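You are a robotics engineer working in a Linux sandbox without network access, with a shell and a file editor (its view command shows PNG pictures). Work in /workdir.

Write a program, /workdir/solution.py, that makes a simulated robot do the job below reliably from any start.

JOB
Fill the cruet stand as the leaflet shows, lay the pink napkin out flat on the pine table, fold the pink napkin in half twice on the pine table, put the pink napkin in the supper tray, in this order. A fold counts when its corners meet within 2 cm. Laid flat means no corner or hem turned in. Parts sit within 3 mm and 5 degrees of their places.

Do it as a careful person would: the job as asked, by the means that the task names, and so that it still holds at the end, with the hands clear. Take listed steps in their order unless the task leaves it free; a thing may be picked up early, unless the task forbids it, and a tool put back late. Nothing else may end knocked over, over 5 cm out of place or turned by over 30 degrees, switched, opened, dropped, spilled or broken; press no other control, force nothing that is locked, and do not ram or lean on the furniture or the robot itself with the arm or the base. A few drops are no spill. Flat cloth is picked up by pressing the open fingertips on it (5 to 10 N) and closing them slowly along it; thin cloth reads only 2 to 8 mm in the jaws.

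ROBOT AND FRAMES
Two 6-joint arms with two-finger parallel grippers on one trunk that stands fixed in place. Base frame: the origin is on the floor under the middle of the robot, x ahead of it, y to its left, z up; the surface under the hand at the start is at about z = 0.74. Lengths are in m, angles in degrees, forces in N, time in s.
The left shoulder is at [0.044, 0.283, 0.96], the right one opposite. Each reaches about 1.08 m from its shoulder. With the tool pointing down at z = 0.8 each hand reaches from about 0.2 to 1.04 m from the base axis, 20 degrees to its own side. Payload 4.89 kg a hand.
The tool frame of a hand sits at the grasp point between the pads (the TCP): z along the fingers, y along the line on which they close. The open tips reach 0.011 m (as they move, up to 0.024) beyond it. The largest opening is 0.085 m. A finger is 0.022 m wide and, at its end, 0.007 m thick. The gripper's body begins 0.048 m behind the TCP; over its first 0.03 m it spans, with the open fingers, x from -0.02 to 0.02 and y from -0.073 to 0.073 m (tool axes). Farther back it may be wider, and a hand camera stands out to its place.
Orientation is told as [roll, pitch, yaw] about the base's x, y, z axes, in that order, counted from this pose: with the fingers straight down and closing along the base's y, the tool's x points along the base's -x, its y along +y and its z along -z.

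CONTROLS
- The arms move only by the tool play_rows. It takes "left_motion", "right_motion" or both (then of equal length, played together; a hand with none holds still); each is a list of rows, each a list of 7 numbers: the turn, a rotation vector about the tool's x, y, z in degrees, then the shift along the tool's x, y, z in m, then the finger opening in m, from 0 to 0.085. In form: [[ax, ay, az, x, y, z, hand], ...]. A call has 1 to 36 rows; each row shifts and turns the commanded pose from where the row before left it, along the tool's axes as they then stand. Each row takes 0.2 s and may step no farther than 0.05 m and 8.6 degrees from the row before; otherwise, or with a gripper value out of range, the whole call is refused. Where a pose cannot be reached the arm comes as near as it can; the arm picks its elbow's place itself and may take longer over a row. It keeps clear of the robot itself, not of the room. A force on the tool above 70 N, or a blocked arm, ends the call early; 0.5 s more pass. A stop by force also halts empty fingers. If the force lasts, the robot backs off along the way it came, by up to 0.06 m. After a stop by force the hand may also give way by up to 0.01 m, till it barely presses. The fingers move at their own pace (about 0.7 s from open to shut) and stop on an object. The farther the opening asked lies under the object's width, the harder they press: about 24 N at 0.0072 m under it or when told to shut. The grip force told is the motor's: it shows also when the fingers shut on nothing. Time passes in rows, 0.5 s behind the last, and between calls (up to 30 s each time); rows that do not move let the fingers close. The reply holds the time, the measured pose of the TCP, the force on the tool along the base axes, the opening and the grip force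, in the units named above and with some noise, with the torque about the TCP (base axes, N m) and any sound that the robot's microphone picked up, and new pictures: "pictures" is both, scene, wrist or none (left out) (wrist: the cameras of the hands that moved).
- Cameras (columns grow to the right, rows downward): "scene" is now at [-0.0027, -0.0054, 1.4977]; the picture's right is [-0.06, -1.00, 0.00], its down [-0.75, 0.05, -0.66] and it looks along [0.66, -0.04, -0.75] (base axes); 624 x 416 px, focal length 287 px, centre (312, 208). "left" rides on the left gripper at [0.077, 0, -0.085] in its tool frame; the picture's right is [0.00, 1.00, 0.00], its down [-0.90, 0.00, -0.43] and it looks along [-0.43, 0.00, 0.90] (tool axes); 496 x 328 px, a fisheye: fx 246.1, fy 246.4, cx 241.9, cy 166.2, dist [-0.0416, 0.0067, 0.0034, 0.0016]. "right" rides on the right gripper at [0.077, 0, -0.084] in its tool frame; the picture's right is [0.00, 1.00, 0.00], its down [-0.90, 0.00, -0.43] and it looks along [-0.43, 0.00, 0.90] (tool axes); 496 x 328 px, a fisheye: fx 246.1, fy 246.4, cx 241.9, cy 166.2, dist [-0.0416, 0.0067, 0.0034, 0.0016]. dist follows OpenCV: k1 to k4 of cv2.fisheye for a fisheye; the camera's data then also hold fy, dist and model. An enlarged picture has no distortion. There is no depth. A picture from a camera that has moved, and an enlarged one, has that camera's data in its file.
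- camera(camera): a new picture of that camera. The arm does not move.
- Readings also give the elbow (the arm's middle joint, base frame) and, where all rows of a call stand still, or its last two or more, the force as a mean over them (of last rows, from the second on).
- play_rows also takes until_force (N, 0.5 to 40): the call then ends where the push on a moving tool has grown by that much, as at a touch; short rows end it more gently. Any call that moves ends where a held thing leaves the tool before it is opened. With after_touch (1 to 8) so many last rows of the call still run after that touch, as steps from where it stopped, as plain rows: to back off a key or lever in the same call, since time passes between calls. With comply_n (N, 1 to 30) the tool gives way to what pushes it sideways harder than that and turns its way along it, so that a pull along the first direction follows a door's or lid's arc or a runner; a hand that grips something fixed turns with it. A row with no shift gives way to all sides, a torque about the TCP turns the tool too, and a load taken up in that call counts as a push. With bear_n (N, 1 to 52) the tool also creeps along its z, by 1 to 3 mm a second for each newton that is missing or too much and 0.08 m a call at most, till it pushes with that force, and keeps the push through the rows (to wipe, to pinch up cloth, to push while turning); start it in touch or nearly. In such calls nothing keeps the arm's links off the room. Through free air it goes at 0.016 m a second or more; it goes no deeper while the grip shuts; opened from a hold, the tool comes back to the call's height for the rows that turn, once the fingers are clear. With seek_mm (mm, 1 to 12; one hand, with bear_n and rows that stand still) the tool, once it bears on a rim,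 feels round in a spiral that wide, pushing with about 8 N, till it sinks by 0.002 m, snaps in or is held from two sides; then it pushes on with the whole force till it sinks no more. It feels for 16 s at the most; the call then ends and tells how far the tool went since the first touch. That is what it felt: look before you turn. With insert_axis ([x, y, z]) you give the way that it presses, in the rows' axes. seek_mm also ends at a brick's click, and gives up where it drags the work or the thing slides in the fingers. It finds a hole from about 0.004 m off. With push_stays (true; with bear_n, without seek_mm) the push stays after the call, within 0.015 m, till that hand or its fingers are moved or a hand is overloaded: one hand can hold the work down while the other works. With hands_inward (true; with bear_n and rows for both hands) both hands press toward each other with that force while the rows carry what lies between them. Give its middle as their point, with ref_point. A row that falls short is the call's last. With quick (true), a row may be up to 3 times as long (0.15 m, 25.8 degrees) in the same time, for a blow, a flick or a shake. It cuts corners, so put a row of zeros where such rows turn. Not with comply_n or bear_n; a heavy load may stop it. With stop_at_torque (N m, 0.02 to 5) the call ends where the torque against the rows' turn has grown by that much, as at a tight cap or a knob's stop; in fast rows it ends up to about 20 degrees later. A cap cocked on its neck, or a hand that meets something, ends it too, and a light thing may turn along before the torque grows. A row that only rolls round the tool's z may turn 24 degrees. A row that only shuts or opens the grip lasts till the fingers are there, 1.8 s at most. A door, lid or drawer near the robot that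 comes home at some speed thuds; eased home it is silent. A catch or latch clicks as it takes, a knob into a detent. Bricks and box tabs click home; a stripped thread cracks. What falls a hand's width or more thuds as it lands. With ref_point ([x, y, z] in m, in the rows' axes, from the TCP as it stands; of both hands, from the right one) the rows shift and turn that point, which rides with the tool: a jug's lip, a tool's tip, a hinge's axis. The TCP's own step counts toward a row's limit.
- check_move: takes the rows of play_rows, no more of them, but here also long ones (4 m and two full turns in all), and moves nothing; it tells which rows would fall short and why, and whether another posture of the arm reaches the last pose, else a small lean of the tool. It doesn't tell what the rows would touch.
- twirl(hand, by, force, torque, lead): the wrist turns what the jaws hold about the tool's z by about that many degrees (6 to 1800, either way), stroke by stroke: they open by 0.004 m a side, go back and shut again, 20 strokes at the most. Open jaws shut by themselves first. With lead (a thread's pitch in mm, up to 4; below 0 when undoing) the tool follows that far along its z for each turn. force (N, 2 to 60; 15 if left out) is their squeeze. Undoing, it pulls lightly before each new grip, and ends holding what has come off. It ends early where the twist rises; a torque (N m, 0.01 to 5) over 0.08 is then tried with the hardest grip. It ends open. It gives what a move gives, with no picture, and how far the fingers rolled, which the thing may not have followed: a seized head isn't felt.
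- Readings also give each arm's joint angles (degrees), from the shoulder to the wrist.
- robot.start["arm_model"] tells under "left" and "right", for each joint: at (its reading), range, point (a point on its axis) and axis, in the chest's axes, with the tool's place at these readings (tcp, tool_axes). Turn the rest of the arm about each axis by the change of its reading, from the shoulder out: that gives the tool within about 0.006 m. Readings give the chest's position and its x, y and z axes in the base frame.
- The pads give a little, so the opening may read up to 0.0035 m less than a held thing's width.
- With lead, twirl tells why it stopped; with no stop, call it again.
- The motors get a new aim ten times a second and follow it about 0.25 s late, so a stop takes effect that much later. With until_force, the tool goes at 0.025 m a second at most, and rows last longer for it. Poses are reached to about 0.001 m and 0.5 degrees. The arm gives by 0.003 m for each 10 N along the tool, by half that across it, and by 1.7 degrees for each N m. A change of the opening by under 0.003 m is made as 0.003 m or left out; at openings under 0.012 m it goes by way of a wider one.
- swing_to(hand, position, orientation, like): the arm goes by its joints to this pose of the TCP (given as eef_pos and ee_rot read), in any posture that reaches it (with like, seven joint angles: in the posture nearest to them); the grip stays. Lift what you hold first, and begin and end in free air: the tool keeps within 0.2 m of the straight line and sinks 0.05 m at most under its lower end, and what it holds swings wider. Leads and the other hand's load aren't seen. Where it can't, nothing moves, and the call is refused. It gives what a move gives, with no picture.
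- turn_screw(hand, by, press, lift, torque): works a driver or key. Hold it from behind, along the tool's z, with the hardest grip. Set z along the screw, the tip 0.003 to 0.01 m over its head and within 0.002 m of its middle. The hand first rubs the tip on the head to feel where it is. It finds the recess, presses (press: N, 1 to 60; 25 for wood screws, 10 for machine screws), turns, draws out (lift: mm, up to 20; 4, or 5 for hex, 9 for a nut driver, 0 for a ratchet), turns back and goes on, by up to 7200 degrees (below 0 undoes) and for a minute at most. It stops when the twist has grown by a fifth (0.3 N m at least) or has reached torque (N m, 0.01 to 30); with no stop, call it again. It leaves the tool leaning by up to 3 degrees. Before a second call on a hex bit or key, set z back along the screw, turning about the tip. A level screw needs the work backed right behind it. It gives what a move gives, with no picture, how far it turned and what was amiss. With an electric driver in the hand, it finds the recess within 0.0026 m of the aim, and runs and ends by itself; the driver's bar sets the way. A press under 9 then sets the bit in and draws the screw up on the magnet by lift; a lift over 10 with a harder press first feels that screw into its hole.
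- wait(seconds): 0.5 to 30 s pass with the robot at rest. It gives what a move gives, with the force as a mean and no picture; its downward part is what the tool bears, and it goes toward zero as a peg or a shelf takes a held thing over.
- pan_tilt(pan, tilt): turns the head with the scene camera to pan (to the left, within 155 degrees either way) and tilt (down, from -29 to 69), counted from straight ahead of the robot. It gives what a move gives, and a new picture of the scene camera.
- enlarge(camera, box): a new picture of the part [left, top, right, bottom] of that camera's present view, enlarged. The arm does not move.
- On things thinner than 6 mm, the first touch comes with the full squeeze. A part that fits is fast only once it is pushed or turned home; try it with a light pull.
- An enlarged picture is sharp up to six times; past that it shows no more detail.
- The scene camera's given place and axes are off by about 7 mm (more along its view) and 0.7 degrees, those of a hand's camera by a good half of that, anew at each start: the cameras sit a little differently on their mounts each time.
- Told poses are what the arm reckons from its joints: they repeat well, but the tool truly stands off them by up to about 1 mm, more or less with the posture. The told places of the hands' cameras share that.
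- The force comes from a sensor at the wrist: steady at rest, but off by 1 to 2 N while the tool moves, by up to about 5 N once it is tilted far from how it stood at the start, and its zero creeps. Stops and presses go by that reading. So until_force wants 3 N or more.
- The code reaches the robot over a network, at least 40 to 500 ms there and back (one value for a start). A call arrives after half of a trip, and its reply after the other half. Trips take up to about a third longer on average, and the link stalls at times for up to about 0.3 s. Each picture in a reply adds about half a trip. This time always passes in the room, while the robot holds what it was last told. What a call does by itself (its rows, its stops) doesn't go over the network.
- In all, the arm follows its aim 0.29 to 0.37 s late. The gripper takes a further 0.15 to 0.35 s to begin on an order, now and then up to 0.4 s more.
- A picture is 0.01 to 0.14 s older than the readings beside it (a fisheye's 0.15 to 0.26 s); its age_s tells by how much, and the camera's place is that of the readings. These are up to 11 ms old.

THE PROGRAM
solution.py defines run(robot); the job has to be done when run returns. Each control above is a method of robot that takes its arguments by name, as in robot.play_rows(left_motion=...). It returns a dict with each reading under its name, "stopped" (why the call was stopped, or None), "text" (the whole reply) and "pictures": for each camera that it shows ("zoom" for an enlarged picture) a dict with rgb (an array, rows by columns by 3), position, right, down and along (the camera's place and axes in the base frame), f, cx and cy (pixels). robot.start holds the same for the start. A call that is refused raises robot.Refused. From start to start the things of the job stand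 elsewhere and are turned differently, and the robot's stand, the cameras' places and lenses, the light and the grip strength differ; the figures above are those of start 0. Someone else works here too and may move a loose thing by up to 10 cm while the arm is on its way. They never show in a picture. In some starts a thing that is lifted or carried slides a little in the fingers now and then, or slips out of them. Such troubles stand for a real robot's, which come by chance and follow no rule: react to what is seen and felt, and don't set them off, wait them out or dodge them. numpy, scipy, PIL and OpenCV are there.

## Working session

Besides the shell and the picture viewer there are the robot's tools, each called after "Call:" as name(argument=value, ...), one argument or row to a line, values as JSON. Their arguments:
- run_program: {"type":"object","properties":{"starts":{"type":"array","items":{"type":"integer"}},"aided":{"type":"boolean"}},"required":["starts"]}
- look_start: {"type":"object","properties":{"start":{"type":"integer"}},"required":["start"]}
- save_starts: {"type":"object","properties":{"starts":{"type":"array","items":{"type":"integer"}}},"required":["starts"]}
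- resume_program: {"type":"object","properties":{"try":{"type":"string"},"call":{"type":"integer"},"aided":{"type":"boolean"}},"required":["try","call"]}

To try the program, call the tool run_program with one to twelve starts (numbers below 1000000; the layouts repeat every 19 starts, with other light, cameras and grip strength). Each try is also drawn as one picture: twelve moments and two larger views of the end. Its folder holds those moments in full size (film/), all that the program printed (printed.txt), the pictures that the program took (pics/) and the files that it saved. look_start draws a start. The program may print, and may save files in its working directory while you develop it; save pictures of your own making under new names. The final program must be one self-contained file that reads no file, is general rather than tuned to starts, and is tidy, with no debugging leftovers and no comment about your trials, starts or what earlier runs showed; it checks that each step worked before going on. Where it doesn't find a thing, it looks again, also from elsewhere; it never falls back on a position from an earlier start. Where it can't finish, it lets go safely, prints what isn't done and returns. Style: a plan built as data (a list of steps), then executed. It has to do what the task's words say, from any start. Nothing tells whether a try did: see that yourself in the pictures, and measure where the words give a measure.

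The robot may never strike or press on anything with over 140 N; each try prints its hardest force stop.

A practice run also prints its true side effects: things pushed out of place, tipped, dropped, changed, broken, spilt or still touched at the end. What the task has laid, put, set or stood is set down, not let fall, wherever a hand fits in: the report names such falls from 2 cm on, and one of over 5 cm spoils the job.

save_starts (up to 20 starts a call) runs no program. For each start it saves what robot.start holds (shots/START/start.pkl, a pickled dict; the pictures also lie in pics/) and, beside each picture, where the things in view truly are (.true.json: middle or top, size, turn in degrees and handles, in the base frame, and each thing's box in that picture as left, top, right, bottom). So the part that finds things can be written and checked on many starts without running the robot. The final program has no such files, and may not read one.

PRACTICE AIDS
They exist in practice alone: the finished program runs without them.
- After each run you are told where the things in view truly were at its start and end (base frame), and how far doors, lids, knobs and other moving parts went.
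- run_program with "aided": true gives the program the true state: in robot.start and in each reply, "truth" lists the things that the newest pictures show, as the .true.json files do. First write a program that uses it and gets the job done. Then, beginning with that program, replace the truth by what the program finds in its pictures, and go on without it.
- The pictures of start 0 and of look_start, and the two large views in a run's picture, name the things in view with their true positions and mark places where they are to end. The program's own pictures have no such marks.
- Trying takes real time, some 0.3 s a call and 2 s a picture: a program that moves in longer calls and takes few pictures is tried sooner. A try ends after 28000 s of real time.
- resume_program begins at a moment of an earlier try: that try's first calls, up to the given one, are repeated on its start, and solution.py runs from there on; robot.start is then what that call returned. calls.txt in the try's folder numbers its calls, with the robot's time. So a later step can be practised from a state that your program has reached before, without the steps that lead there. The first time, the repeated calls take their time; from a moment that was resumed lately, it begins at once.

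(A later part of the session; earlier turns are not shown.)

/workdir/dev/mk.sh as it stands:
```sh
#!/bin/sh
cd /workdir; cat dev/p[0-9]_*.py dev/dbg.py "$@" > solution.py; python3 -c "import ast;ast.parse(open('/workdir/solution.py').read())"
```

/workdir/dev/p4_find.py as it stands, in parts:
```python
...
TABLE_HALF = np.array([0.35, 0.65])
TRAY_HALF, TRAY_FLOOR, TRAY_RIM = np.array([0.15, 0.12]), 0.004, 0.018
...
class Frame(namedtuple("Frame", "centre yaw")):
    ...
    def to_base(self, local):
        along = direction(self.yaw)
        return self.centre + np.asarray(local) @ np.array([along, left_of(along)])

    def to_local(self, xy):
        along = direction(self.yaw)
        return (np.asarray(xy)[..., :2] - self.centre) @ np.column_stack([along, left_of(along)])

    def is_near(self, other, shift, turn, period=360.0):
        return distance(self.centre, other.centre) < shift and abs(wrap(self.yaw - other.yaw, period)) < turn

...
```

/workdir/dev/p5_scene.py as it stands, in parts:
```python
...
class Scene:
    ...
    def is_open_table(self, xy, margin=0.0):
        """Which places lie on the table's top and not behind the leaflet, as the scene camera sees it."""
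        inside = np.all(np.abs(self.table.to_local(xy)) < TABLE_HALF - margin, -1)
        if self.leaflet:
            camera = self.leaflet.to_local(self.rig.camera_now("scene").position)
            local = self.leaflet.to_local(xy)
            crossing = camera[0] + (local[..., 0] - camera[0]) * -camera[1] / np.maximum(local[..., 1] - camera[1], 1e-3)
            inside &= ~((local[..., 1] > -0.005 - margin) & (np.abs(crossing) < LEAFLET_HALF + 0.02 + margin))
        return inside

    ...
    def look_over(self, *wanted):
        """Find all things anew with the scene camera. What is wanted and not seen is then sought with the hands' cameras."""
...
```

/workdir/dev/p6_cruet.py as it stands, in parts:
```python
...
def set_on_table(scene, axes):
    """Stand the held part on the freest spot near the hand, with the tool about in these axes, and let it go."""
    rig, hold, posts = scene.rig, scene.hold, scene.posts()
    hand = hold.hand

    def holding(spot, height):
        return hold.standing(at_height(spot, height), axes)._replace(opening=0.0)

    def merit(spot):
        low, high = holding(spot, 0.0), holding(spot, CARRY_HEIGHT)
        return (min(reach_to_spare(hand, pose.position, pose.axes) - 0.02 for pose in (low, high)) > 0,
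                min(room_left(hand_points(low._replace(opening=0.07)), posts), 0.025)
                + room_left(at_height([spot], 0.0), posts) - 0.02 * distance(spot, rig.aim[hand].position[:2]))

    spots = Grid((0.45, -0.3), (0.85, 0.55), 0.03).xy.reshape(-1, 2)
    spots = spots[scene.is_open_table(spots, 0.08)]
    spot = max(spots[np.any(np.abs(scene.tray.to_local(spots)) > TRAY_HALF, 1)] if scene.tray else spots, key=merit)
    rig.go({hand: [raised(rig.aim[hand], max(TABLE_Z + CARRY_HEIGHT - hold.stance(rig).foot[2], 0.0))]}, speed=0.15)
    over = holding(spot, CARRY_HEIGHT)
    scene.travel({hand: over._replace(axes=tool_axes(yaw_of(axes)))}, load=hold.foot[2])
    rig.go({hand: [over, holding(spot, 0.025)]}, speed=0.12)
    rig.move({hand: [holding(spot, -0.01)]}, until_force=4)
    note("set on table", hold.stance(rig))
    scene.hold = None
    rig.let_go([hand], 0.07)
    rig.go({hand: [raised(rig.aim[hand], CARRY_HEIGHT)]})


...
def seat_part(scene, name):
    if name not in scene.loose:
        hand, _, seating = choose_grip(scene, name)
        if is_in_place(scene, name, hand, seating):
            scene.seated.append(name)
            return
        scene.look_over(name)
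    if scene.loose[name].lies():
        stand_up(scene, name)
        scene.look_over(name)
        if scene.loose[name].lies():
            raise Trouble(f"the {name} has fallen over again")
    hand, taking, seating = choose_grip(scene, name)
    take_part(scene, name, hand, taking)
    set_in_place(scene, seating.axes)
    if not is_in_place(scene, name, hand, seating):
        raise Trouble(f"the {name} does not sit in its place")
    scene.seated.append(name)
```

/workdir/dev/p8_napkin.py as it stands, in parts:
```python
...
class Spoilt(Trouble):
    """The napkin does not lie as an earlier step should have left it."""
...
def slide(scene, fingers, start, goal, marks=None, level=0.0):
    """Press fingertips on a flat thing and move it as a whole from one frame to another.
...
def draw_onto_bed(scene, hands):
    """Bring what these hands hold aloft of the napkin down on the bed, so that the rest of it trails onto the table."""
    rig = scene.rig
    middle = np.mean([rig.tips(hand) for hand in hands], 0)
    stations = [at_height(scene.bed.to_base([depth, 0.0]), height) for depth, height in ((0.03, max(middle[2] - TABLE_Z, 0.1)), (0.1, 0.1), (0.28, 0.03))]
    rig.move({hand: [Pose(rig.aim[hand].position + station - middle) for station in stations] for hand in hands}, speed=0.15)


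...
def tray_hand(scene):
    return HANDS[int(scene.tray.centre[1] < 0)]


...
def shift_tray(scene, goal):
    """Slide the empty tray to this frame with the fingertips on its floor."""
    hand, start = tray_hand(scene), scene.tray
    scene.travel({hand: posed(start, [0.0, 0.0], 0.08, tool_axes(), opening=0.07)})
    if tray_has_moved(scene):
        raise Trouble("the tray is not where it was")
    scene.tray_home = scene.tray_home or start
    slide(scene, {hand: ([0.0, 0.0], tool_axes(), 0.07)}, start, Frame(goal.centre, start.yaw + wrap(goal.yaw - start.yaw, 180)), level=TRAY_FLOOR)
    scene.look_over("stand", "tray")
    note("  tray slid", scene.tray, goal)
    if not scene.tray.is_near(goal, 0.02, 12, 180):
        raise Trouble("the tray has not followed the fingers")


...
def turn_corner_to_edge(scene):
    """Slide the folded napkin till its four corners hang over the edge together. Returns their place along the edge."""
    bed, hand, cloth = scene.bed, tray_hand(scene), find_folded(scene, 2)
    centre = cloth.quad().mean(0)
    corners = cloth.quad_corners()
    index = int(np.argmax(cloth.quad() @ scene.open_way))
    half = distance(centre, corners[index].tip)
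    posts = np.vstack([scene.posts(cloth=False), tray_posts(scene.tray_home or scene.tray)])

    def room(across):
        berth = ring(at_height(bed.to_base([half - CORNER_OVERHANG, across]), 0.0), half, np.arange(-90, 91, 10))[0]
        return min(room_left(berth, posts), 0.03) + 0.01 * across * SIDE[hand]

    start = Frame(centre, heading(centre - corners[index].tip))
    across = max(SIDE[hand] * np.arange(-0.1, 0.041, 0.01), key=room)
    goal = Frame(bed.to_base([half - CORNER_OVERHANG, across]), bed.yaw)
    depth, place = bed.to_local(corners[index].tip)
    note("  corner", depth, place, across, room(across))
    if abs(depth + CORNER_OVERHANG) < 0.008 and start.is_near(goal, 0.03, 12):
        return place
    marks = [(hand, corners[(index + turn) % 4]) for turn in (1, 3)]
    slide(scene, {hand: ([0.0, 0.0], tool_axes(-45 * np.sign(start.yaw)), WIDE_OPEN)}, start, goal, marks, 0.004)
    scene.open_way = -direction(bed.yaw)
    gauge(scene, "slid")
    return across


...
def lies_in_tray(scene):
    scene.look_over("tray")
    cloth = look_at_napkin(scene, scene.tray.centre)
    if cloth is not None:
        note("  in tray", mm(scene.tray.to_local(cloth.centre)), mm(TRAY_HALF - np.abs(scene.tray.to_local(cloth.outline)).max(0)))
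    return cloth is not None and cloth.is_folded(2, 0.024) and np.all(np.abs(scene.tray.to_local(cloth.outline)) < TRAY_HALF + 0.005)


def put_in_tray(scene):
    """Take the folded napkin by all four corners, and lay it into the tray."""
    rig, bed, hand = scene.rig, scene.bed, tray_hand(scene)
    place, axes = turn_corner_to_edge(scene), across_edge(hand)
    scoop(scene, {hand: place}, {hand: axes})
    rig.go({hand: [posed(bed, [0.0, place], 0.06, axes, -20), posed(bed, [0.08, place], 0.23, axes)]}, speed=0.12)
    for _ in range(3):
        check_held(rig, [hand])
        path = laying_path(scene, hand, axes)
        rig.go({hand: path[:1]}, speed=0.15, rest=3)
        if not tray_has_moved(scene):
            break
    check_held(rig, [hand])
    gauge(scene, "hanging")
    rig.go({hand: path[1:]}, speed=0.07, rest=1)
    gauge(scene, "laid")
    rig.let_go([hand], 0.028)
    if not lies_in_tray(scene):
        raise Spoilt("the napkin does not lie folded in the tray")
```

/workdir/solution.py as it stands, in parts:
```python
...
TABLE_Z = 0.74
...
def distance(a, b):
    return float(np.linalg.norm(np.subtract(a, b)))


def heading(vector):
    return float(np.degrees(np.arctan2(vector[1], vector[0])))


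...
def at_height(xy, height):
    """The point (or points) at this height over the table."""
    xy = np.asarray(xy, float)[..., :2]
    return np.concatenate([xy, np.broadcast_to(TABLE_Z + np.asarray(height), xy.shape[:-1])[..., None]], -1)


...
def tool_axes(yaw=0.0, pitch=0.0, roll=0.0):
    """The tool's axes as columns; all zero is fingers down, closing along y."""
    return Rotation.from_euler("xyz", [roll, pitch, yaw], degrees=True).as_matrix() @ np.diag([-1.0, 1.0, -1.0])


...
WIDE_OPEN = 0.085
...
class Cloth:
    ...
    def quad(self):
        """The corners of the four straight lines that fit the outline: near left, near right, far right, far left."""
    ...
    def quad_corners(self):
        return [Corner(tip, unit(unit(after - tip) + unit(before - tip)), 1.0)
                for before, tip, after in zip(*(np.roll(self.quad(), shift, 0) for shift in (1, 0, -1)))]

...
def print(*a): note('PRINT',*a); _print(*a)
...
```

```bash
cd /workdir; python3 - <<'E'
def sub(f,a,b):
    s=open(f).read(); assert s.count(a)==1,(f,a,s.count(a)); open(f,'w').write(s.replace(a,b))
f='dev/p8_napkin.py'
sub(f,'''    marks = [(hand, corners[(index + turn) % 4]) for turn in (1, 3)]
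    slide(scene, {hand: ([0.0, 0.0], tool_axes(-45 * np.sign(start.yaw)), WIDE_OPEN)}, start, goal, marks, 0.004)''','''    slide(scene, {hand: ([0.0, 0.0], tool_axes(-45 * np.sign(start.yaw)), WIDE_OPEN)}, start, goal, level=0.004)''')
sub(f,'''    centre = cloth.quad().mean(0)
    corners = cloth.quad_corners()
    index = int(np.argmax(cloth.quad() @ scene.open_way))
    half = distance(centre, corners[index].tip)
''','''    if scene.tray.holds(cloth.outline, TRAY_HALF).any():
        raise Spoilt("the napkin lies on the tray's rim")
    centre, tip = cloth.quad().mean(0), max(cloth.quad(), key=scene.open_way.dot)
    half = distance(centre, tip)
''')
sub(f,'heading(centre - corners[index].tip)','heading(centre - tip)')
sub(f,'bed.to_local(corners[index].tip)','bed.to_local(tip)')
sub(f,'np.all(np.abs(scene.tray.to_local(cloth.outline)) < TRAY_HALF + 0.005)','scene.tray.holds(cloth.outline, TRAY_HALF + 0.005).all()')
sub(f,'''    rig, bed, hand = scene.rig, scene.bed, tray_hand(scene)
    place,''','''    if lies_in_tray(scene):
        return
    rig, bed, hand = scene.rig, scene.bed, tray_hand(scene)
    place,''')
sub(f,'''    scene.look_over("tray")
    cloth = look_at''','''    scene.look_over("stand", "tray")
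    cloth = look_at''')
sub(f,'''    stations = [at_height(scene.bed.to_base([depth, 0.0]), height) for depth, height in ((0.03, max(middle[2] - TABLE_Z, 0.1)), (0.1, 0.1), (0.28, 0.03))]
''','''    stations = [at_height(scene.bed.to_base([depth, 0.0]), height)
                for depth, height in ((-0.02, max(middle[2] - TABLE_Z, 0.13)), (-0.02, 0.13), (0.1, 0.07), (0.29, 0.03))]
''')
sub('dev/p4_find.py','''    def is_near(self''','''    def holds(self, xy, half):
        """Which of these places lie in the box of this half size about the frame's centre."""
        return np.all(np.abs(self.to_local(xy)) < half, -1)

    def is_near(self''')
sub('dev/p5_scene.py','inside = np.all(np.abs(self.table.to_local(xy)) < TABLE_HALF - margin, -1)','inside = self.table.holds(xy, TABLE_HALF - margin)')
sub('dev/p6_cruet.py','''    spots = spots[scene.is_open_table(spots, 0.08)]
    spot = max(spots[np.any(np.abs(scene.tray.to_local(spots)) > TRAY_HALF, 1)] if scene.tray else spots, key=merit)
''','''    spot = max(spots[scene.is_open_table(spots, 0.08) & ~scene.tray.holds(spots, TRAY_HALF)], key=merit)
''')
s=open('dev/p6_cruet.py').read().replace('scene.look_over(name)','scene.look_over(name, "stand", "tray")'); open('dev/p6_cruet.py','w').write(s)
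E
cat > dev/names.py <<'E'
import dis,builtins,sys,types,ast
src=open(sys.argv[1] if len(sys.argv)>1 else '/workdir/solution.py').read()
code=compile(src,'s','exec'); defined={i.argval for i in dis.get_instructions(code) if i.opname=='STORE_NAME'}; used=set()
def walk(c):
    for i in dis.get_instructions(c):
        if i.opname in('LOAD_GLOBAL','LOAD_NAME'):
            used.add(i.argval)
            if i.opname=='LOAD_GLOBAL' and i.argval not in defined and not hasattr(builtins,i.argval): print('undefined',i.argval,'in',c.co_name)
    for k in c.co_consts:
        if isinstance(k,types.CodeType): walk(k)
walk(code); print('unused:',sorted(defined-used))
t=ast.parse(src); attrs={n.attr for n in ast.walk(t) if isinstance(n,ast.Attribute)}
print('unused methods:',[f.name for c in t.body if isinstance(c,ast.ClassDef) for f in c.body if isinstance(f,ast.FunctionDef) and f.name not in attrs and not f.name.startswith('__')])
E
sh dev/mk.sh; python3 dev/names.py; cat dev/lay.py | head -20; ls shots | tr '\n' ' '
```

```text
unused: ['CAMERA_IN_TOOL', 'START', '__doc__', 'jaws', 'minimize', 'snapshot']
unused methods: []
exec(open('/workdir/dev/dv.py').read())
def layout(i):
    d={}
    t=json.load(open(f'/workdir/shots/{i}/pics/000_scene.true.json')); t=t['things'] if isinstance(t,dict) else t
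    for x in t: d.setdefault(x['name'],{}).update(x)
    return d
if __name__=='__main__':
    ims=[]
    for i in range(19):
        d=layout(i); S=330; im=np.full((260,400,3),255,np.uint8)
        px=lambda p:(int(200-p[1]*S),int(255-(p[0]-0.32)*S))
        def poly(c,col,t=1): cv2.polylines(im,[np.array([px(p) for p in c],np.int32)],True,col,t,cv2.LINE_AA)
        T=d['pine table']; poly(Frame(np.array(T['top'][:2]),0).corners(TABLE_HALF),(150,100,0))
        xe=T['top'][0]-0.34
        if 'cruet stand' in d: s=d['cruet stand']; poly(Frame(np.array(s['centre'][:2]),s['yaw']).corners(STAND_HALF),(90,40,0),2)
        if 'supper tray' in d: s=d['supper tray']; poly(Frame(np.array(s.get('centre',s.get('top'))[:2]),s['yaw']).corners(np.array(s['size'][:2])/2),(0,100,0),2)
        n=d.get('pink napkin')
        if n:
            poly(n['corners'],(255,0,150))
        for k in PARTS:
0 1 10 11 12 13 14 15 16 17 18 2 3 4 5 6 7 8 9 
```

```bash
cd /workdir && ls dev runs | head -150 && wc -l dev/p[0-9]_*.py && cat dev/mk.sh dev/lg.sh
```

```text
dev:
dbg.py
ds.py
dv.py
e1.py
e2.py
e3.py
e4.py
e5.py
e6.py
e7.py
e8.py
e9.py
lay.py
lg.sh
mk.sh
mont.py
names.py
p1_views.py
p2_calib.py
p3_robot.py
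p4_find.py
p5_scene.py
p6_cruet.py
p7_cloth.py
p8_napkin.py
p9_plan.py
room.py
x1.py
x10.py
x11.py
x12.py
x2.py
x3.py
x4.py
x5.py
x6.py
x7.py
x8.py
x9.py
xl2.py
xlib.py
xr.py

runs:
002_start0
003_start0
004_start0
004_start1
004_start10
004_start11
004_start2
004_start3
004_start4
004_start5
004_start6
004_start7
004_start8
004_start9
005_start12
005_start14
005_start17
005_start18
005_start2
005_start3
006_start1
006_start10
006_start16
006_start6
006_start7
006_start8
007_start0
007_start1
007_start6
008_start101
008_start25
008_start44
008_start6
008_start63
008_start82
009_start11
009_start14
009_start18
009_start2
009_start4
009_start6
010_start11
011_start11
012_start11
013_start11
014_start11
015_start2
015_start21
015_start40
015_start59
015_start78
015_start97
016_start2
016_start21
016_start40
016_start59
016_start78
016_start97
017_start21
018_start21
019_start21
020_start21
021_start21
022_start21
023_start21
024_start21
025_start21
026_start21
027_start21
028_start21
029_start21
030_start21
031_start21
032_start21
033_start21
034_start21
035_start21
036_start21
037_start21
038_start21
039_start11
039_start14
039_start18
039_start2
039_start3
039_start6
040_start14
040_start18
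040_start2
040_start5
040_start6
040_start8
041_start5
042_start0
042_start1
042_start12
042_start16
042_start5
042_start7
043_start7
044_start7
045_start7
   161 dev/p1_views.py
    86 dev/p2_calib.py
   194 dev/p3_robot.py
   472 dev/p4_find.py
   238 dev/p5_scene.py
   295 dev/p6_cruet.py
   165 dev/p7_cloth.py
   559 dev/p8_napkin.py
    66 dev/p9_plan.py
  2236 total
#!/bin/sh
cd /workdir; cat dev/p[0-9]_*.py dev/dbg.py "$@" > solution.py; python3 -c "import ast;ast.parse(open('/workdir/solution.py').read())"
#!/bin/sh
# usage: lg.sh run start [grep-v pattern]
grep -v "held\|cwd\|  stop stopped in row .* the force on the tool changed${3:+\|$3}" /workdir/runs/$1_start$2/log.txt | sed 's/Corner(tip=array//g; s/inward=array//g; s/merit=//g; s/np.float64//g; s/\([0-9]\.[0-9][0-9][0-9]\)[0-9]*/\1/g; s/, /,/g; s/ sim[0-9]*\]/]/' | cut -c1-${W:-200}
```

```bash
cd /workdir && cat dev/p0_*.py dev/p1_*.py dev/p2_*.py dev/p3_*.py 2>/dev/null
```

```text
"""Fill the cruet stand, then spread the napkin, fold it twice and put it in the tray.

The job is the list PLAN at the end of this file. Lengths are in m, angles in degrees and
forces in N, all in the robot's base frame unless a name says otherwise.
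"""
import itertools
from collections import Counter, namedtuple

import cv2
import numpy as np
from scipy import ndimage
from scipy.optimize import least_squares, minimize
from scipy.spatial.transform import Rotation

TABLE_Z = 0.74
HANDS = ("left", "right")
SIDE = {"left": 1, "right": -1}


# ---------------------------------------------------------------- geometry

def unit(vector):
    vector = np.asarray(vector, float)
    return vector / max(np.linalg.norm(vector), 1e-12)


def distance(a, b):
    return float(np.linalg.norm(np.subtract(a, b)))


def heading(vector):
    return float(np.degrees(np.arctan2(vector[1], vector[0])))


def direction(angle):
    return np.array([np.cos(np.radians(angle)), np.sin(np.radians(angle))])


def left_of(vector):
    return np.array([-vector[1], vector[0]])


def wrap(angle, period=360.0):
    return (angle + period / 2) % period - period / 2


def at_height(xy, height):
    """The point (or points) at this height over the table."""
    xy = np.asarray(xy, float)[..., :2]
    return np.concatenate([xy, np.broadcast_to(TABLE_Z + np.asarray(height), xy.shape[:-1])[..., None]], -1)


def box_corners(x, y, z):
    return np.array(list(itertools.product(x, y, z)), float)


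def turn_about(axis, angle):
    return Rotation.from_rotvec(unit(axis) * angle, degrees=True).as_matrix()


def halfway_between(first, second):
    return first @ Rotation.from_rotvec(Rotation.from_matrix(first.T @ second).as_rotvec() / 2).as_matrix()


def tool_axes(yaw=0.0, pitch=0.0, roll=0.0):
    """The tool's axes as columns; all zero is fingers down, closing along y."""
    return Rotation.from_euler("xyz", [roll, pitch, yaw], degrees=True).as_matrix() @ np.diag([-1.0, 1.0, -1.0])


def disc(radius):
    size = 2 * max(int(round(radius)), 0) + 1
    return cv2.getStructuringElement(cv2.MORPH_ELLIPSE, (size, size))


def morph(mask, operation, radius):
    return cv2.morphologyEx(mask.astype(np.uint8), operation, disc(radius)) > 0


def sample(image, pixels, outside=0):
    """The image's values at pixels (column, row) of any shape."""
    pixels = np.asarray(pixels, np.float32)
    flat = pixels.reshape(-1, 2)
    padded = np.concatenate([flat, np.zeros((-len(flat) % 1024, 2), np.float32)]).reshape(-1, 1024, 2)
    values = cv2.remap(image, padded, None, cv2.INTER_LINEAR, borderValue=(outside,) * 4)
    return values.reshape(-1, *image.shape[2:])[:len(flat)].reshape(*pixels.shape[:-1], *image.shape[2:])


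class Grid:
    """A map of a part of the table: rows go along x, columns along y."""

    def __init__(self, low, high, cell):
        self.low, self.cell = np.asarray(low, float), cell
        self.shape = tuple(np.ceil((np.asarray(high) - self.low) / cell).astype(int))
        self.xy = self.low + np.moveaxis(np.indices(self.shape), 0, -1) * cell

    @classmethod
    def around(cls, centre, reach, cell):
        return cls(np.subtract(centre[:2], reach), np.add(centre[:2], reach), cell)

    def pixels(self, xy):
        return ((np.asarray(xy)[..., :2] - self.low) / self.cell)[..., ::-1]

    def places(self, pixels):
        return self.low + np.asarray(pixels, float)[..., ::-1] * self.cell

    def polygon(self, corners):
        mask = np.zeros(self.shape, np.uint8)
        cv2.fillPoly(mask, [np.round(self.pixels(corners) * 16).astype(np.int32)], 1, shift=4)
        return mask > 0


class View:
    """A picture with its camera; error is the mount's (rotation vector, shift) in the camera's axes."""

    def __init__(self, picture, error=np.zeros(6)):
        self.picture = picture
        self.rgb = np.asarray(picture["rgb"], np.float32)
        told = Rotation.from_matrix(np.column_stack([picture[k] for k in ("right", "down", "along")])).as_matrix()
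        self.axes = told @ Rotation.from_rotvec(error[:3]).as_matrix()
        self.position = np.asarray(picture["position"], float) + told @ error[3:]
        self.focal = np.array([picture["f"], picture.get("fy") or picture["f"]], float)
        self.centre = np.array([picture["cx"], picture["cy"]], float) - 0.5
        self.fisheye = picture["dist"] if picture.get("model") == "fisheye" else None
        self.size = np.array(self.rgb.shape[1::-1])

    def _bend(self, angle):
        return angle * (1 + sum(k * angle ** (2 * i + 2) for i, k in enumerate(self.fisheye)))

    def project(self, points):
        local = (np.asarray(points, float) - self.position) @ self.axes
        if self.fisheye is None:
            return self.centre + self.focal * local[..., :2] / np.maximum(local[..., 2:], 1e-4)
        aside = np.maximum(np.linalg.norm(local[..., :2], axis=-1, keepdims=True), 1e-9)
        angle = np.arctan2(aside, local[..., 2:])
        return self.centre + self.focal * local[..., :2] / aside * self._bend(angle)

    def rays(self, pixels):
        flat = (np.asarray(pixels, float) - self.centre) / self.focal
        if self.fisheye is not None:
            bent = np.maximum(np.linalg.norm(flat, axis=-1, keepdims=True), 1e-9)
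            angles = np.linspace(0, 1.5, 600)
            flat = flat / bent * np.tan(np.interp(bent, self._bend(angles), angles))
        return np.concatenate([flat, np.ones_like(flat[..., :1])], -1) @ self.axes.T

    def on_level(self, pixels, height=0.0):
        """Where the pixels' rays meet the level at this height over the table."""
        rays = self.rays(pixels)
        reach = (TABLE_Z + height - self.position[2]) / np.minimum(rays[..., 2:], -1e-3)
        return (self.position + rays * reach)[..., :2]

    def shows(self, points, margin=2):
        pixels = self.project(points)
        inside = np.all((pixels >= margin) & (pixels <= self.size - 1 - margin), -1)
        if self.fisheye is not None:
            inside &= np.linalg.norm((pixels - self.centre) / self.focal, axis=-1) < 0.95
        return inside

    def from_above(self, grid, height=0.0, image=None):
        """The picture laid onto the grid, and which cells it covers."""
        points = at_height(grid.xy, height)
        return sample(self.rgb if image is None else image, self.project(points)), self.shows(points)


# ---------------------------------------------------------------- colours and camera mounts

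def log_colours(rgb):
    """Per pixel: brightness, redness and blueness, as logarithms, so that a colour cast only shifts them."""
    logs = np.log(np.asarray(rgb, np.float32) + 6.0)
    return np.stack([logs[..., 1], logs[..., 0] - logs[..., 1], logs[..., 2] - logs[..., 1]], -1)


def wood_colour(colours):
    """The commonest warm colour among these, which is the pine table's."""
    colours = colours.reshape(-1, 3)
    warm = colours[(colours[:, 1] > 0.1) & (colours[:, 2] < -0.35) & (colours[:, 0] > 3.6)]
    if len(warm) < 50:
        return np.median(colours, 0)
    colour = np.median(warm, 0)
    for _ in range(3):
        colour = np.median(warm[np.argsort(np.linalg.norm((warm - colour) * [0.3, 1, 1], axis=1))[:len(warm) // 2]], 0)
    return colour.astype(np.float32)


def is_wood(tint):
    """tint: log colours less the table's."""
    return (np.abs(tint[..., 0]) < 0.5) & (np.abs(tint[..., 1] + 0.2 * tint[..., 0]) < 0.11) & (np.abs(tint[..., 2]) < 0.2)


def blur_within(image, mask, sigma):
    weight = mask.astype(np.float32)
    return cv2.GaussianBlur(image * weight, (0, 0), sigma) / np.maximum(cv2.GaussianBlur(weight, (0, 0), sigma), 1e-3)


def align_on_grain(pictures, errors, free, grid):
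    """Adjust the mount errors of the cameras in free until all pictures show the same grain on the grid.

    pictures: list of (camera, picture). Returns the new errors and how well the grain then agrees (0 to 1).
    """
    errors = {camera: error.copy() for camera, error in errors.items()}
    points = at_height(grid.xy, 0.0)
    prior = np.tile([1 / 0.008] * 3 + [1 / 0.005] * 3, len(free)) ** 2
    agreement = 0.0
    for fine in (0.006, 0.006, 0.004, 0.003, 0.002, 0.002, 0.002):
        views = [View(picture, errors[camera]) for camera, picture in pictures]
        colours, masks = [], []
        for view in views:
            rgb, seen = view.from_above(grid)
            colours.append(log_colours(rgb))
            wood = seen & is_wood(colours[-1] - wood_colour(colours[-1][seen][::11]))
            wood = seen & morph(wood, cv2.MORPH_CLOSE, 0.004 / grid.cell)
            masks.append(morph(wood, cv2.MORPH_ERODE, 0.012 / grid.cell))
        normal, gradient = np.diag(prior), prior * np.concatenate([errors[camera] for camera in free])
        scores = []
        for a, b in itertools.combinations(range(len(views)), 2):
            both = masks[a] & masks[b]
            if both.sum() < 1500 or not {pictures[a][0], pictures[b][0]} & set(free):
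                continue
            grains = [blur_within(colours[i][..., 0], both, fine / grid.cell)
                      - blur_within(colours[i][..., 0], both, 4 * fine / grid.cell) for i in (a, b)]
            used = morph(both, cv2.MORPH_ERODE, 2) & (np.indices(grid.shape).sum(0) % 3 == 0)
            if used.sum() < 300:
                continue
            grains = [grain / grain[used].std() for grain in grains]
            slope = np.stack(np.gradient((grains[0] + grains[1]) / 2, grid.cell), -1)[used]
            residual = (grains[0] - grains[1])[used]
            jacobian = np.zeros((len(residual), len(prior)))
            for i, sign in ((a, 1), (b, -1)):
                if pictures[i][0] in free:
                    first = 6 * free.index(pictures[i][0])
                    jacobian[:, first:first + 6] -= sign * grain_shift(views[i], points[used], slope)
            spread = 1.5 * np.median(np.abs(residual))
            weight = 0.01 / (spread ** 2 + residual ** 2 / 4)
            normal += jacobian.T @ (jacobian * weight[:, None])
            gradient += jacobian.T @ (residual * weight)
            scores.append(1 - spread ** 2 / 2)
        step = np.linalg.solve(normal, -gradient)
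        for index, camera in enumerate(free):
            errors[camera] += step[6 * index:6 * index + 6]
        agreement = float(np.median(scores)) if scores else 0.0
    return errors, agreement


def grain_shift(view, points, slope):
    """How far the mapped grain moves along its slope for each of the six mount errors."""
    rays = points - view.position
    pull = np.column_stack([slope, -(slope * rays[:, :2]).sum(1) / rays[:, 2]])
    return np.hstack([np.cross(rays, pull) @ view.axes, pull @ view.axes])


# ---------------------------------------------------------------- the robot

class Trouble(Exception):
    """A step did not go as meant; the caller looks again and tries anew."""


Pose = namedtuple("Pose", "position axes opening", defaults=(None, None, None))

ROW_TIME, ROWS_PER_CALL, ROW_SHIFT, ROW_TURN = 0.2, 36, 0.048, 8.3
WIDE_OPEN = 0.085
CAMERA_IN_TOOL = np.array([0.077, 0.0, -0.085])
ARM_LENGTH, WRIST_LENGTH, WRIST_AHEAD, WRIST_ASIDE, SHOULDER_ROOM = 0.817, 0.242, 0.1, 0.133, 0.277


def completed(pose, before):
    """The pose with the fields that it leaves open taken from the one before."""
    return Pose(*(old if new is None else new for old, new in zip(before, pose)))


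def fingertip(opening):
    """How far the fingertips reach beyond the TCP."""
    return float(np.interp(opening, [0.0, 0.02, 0.04, 0.06, 0.085], [0.0245, 0.024, 0.022, 0.0185, 0.011]))


def yaw_of(axes):
    return heading(left_of(-axes[:2, 1]))


def raised(pose, height):
    return pose._replace(position=pose.position + [0, 0, height])


def drawn_back(pose):
    return pose._replace(position=pose.position - 0.034 * pose.axes[:, 2])


def reach_to_spare(hand, position, axes=None):
    """How much farther out, or nearer to its own shoulder, the arm could bring this pose; below zero it is out of reach."""
    fingers = np.array([0.0, 0.0, -1.0]) if axes is None else axes[:, 2]
    cramped = distance((position - WRIST_LENGTH * fingers)[:2], [0.044, 0.42 * SIDE[hand]]) - SHOULDER_ROOM
    wrist = np.asarray(position) - (WRIST_LENGTH - 0.1) * fingers - [0.06, 0.42 * SIDE[hand], 0.96]
    out = np.sqrt(max(wrist[:2] @ wrist[:2] - WRIST_ASIDE ** 2, 0.0))
    lean = np.arcsin(np.clip(fingers[:2] @ unit(wrist[:2]), -1, 1))
    out -= WRIST_AHEAD * np.cos(lean) + 0.1 * np.sin(lean)
    up = wrist[2] + 0.1 * np.cos(lean) - WRIST_AHEAD * np.sin(lean)
    return min(ARM_LENGTH - float(np.hypot(out, up)), cramped)


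class Rig:
    """The arms and cameras, with poses in the base frame and pictures that know their mount errors."""

    def __init__(self, robot):
        self.robot = robot
        self.reading = robot.start
        self.errors = {camera: np.zeros(6) for camera in HANDS + ("scene",)}
        self.aim = {hand: self.pose(hand) for hand in HANDS}
        self.lens = dict(robot.start["pictures"])

    def pose(self, hand):
        roll, pitch, yaw = self.reading[f"{hand}_ee_rot"]
        return Pose(np.array(self.reading[f"{hand}_eef_pos"], float), tool_axes(yaw, pitch, roll),
                    min(self.width(hand), WIDE_OPEN))

    def tips(self, hand):
        """Where the shut fingertips are aimed."""
        return self.aim[hand].position + self.aim[hand].axes[:, 2] * fingertip(0.0)

    def width(self, hand):
        return float(self.reading[f"{hand}_gripper_width"])

    def arm_solids(self, hand):
        """The arm's links as convex sets of points."""
        model = self.robot.start["arm_model"][hand]
        turn, shift, joints = np.eye(3), np.array(self.reading["chest position"], float), []
        for point, axis, at, now in zip(model["point"], model["axis"], model["at"], self.reading[f"{hand}_joint angles"]):
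            joints.append(shift + turn @ point)
            swing = turn_about(axis, now - at)
            shift, turn = joints[-1] - turn @ swing @ point, turn @ swing
        pose = self.pose(hand)
        chain = [joints[3], joints[4], joints[5], pose.position - WRIST_LENGTH * pose.axes[:, 2], pose.position - 0.15 * pose.axes[:, 2]]
        ball = np.array([unit(way) for way in itertools.product((-1, 0, 1), repeat=3) if any(way)]) * 0.07
        return [np.vstack([a + ball, b + ball]) for a, b in zip(chain, chain[1:])]

    def move(self, paths, speed=0.24, rest=0, **options):
        """Lead each hand through its list of poses (a field left None stays), all hands in step.

        rest adds so many still rows. Returns why the move was stopped, or None.
        """
        aims = {hand: self.aim[hand] for hand in paths}
        steps = []
        for targets in zip(*paths.values()):
            ends = {hand: completed(target, aims[hand]) for hand, target in zip(paths, targets)}
            turns = {hand: Rotation.from_matrix(aims[hand].axes.T @ ends[hand].axes).as_rotvec() for hand in paths}
            count = int(np.ceil(max(
                max(distance(aims[hand].position, ends[hand].position) / min(speed * ROW_TIME, ROW_SHIFT),
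                    np.degrees(np.linalg.norm(turns[hand])) / ROW_TURN, 1) for hand in paths) - 1e-6))
            for part in np.arange(1, count + 1) / count:
                steps.append({hand: Pose(aims[hand].position + part * (ends[hand].position - aims[hand].position),
                                         aims[hand].axes @ Rotation.from_rotvec(part * turns[hand]).as_matrix(),
                                         ends[hand].opening) for hand in paths})
            aims = ends
        steps += [aims] * rest
        for first in range(0, len(steps), ROWS_PER_CALL):
            stopped = self._play(steps[first:first + ROWS_PER_CALL], options)
            if stopped:
                return stopped
        return None

    def _play(self, steps, options):
        motions = {}
        for hand in steps[0]:
            rows = motions[f"{hand}_motion"] = []
            for step in steps:
                before, after = self.aim[hand], step[hand]
                turn = Rotation.from_matrix(before.axes.T @ after.axes).as_rotvec(degrees=True)
                shift = before.axes.T @ (after.position - before.position)
                rows.append([round(float(value), 6) for value in (*turn, *shift, after.opening)])
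                self.aim[hand] = after
        self.reading = self.robot.play_rows(**motions, **options)
        stopped = self.reading["stopped"]
        for hand in steps[0]:
            short = distance(self.pose(hand).position, self.aim[hand].position) > 0.012
            if short and not stopped and "bear_n" not in options:
                stopped = f"the {hand} hand fell short"
        if stopped or "bear_n" in options:
            self.take_bearings(steps[0])
        return stopped

    def take_bearings(self, hands):
        """Reckon the next moves from where these hands are measured to be."""
        for hand in hands:
            self.aim[hand] = self.pose(hand)._replace(opening=self.aim[hand].opening)

    def go(self, paths, **options):
        """A move that has to reach its end."""
        stopped = self.move(paths, **options)
        if stopped:
            raise Trouble(stopped)

    def lift(self, paths, **options):
        """A move up from what was pressed on. The push falling away may stop it once, as if a load had gone."""
        if self.move(paths, **options):
            self.go(paths, **options)

    def settle(self, hands, rest=1):
        """Take out what is left between the aimed and the measured poses of hands in free air."""
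        goals = {hand: self.aim[hand] for hand in hands}
        self.take_bearings(hands)
        self.go({hand: [goal] for hand, goal in goals.items()}, rest=rest)

    def grip(self, openings, **options):
        return self.move({hand: [Pose(opening=opening)] for hand, opening in openings.items()}, **options)

    def let_go(self, hands, opening):
        """Open the fingers and draw them back along their own line."""
        self.grip({hand: opening for hand in hands})
        self.lift({hand: [drawn_back(self.aim[hand])] for hand in hands}, speed=0.06)

    def turn_head(self, pan, tilt):
        self.reading = self.robot.pan_tilt(pan=pan, tilt=tilt)
        self.lens["scene"] = self.reading["pictures"]["scene"]

    def picture(self, camera):
        self.lens[camera] = self.robot.camera(camera=camera)["pictures"][camera]
        return View(self.lens[camera], self.errors[camera])

    def camera_now(self, camera):
        """The camera as it stands now, for aiming; its picture is an old one."""
        lens = dict(self.lens[camera])
        if camera in HANDS:
            start = self.robot.start
            roll, pitch, yaw = start[f"{camera}_ee_rot"]
            pose, lens = self.pose(camera), dict(start["pictures"][camera])
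            turn = pose.axes @ tool_axes(yaw, pitch, roll).T
            lens["position"] = pose.position + turn @ np.subtract(lens["position"], start[f"{camera}_eef_pos"])
            lens.update({key: turn @ np.asarray(lens[key]) for key in ("right", "down", "along")})
        return View(lens, self.errors[camera])

    def close_up(self, camera, points):
        """An enlarged picture that holds these points."""
        view = self.camera_now(camera)
        pixels = view.project(np.reshape(points, (-1, 3)))
        low = np.clip(np.floor(pixels.min(0)) - 2, 0, view.size - 24)
        high = np.clip(np.ceil(pixels.max(0)) + 2, low + 24, view.size)
        reply = self.robot.enlarge(camera=camera, box=[int(value) for value in (*low, *high)])
        return View(reply["pictures"]["zoom"], self.errors[camera])


def box_around(centre, reach, height=0.0):
    """The corners of an upright box on the table."""
    corners = np.asarray(centre)[:2] + np.array([[1, 1], [1, -1], [-1, -1], [-1, 1]]) * reach
    return np.vstack([at_height(corners, 0.0), at_height(corners, height)])
```

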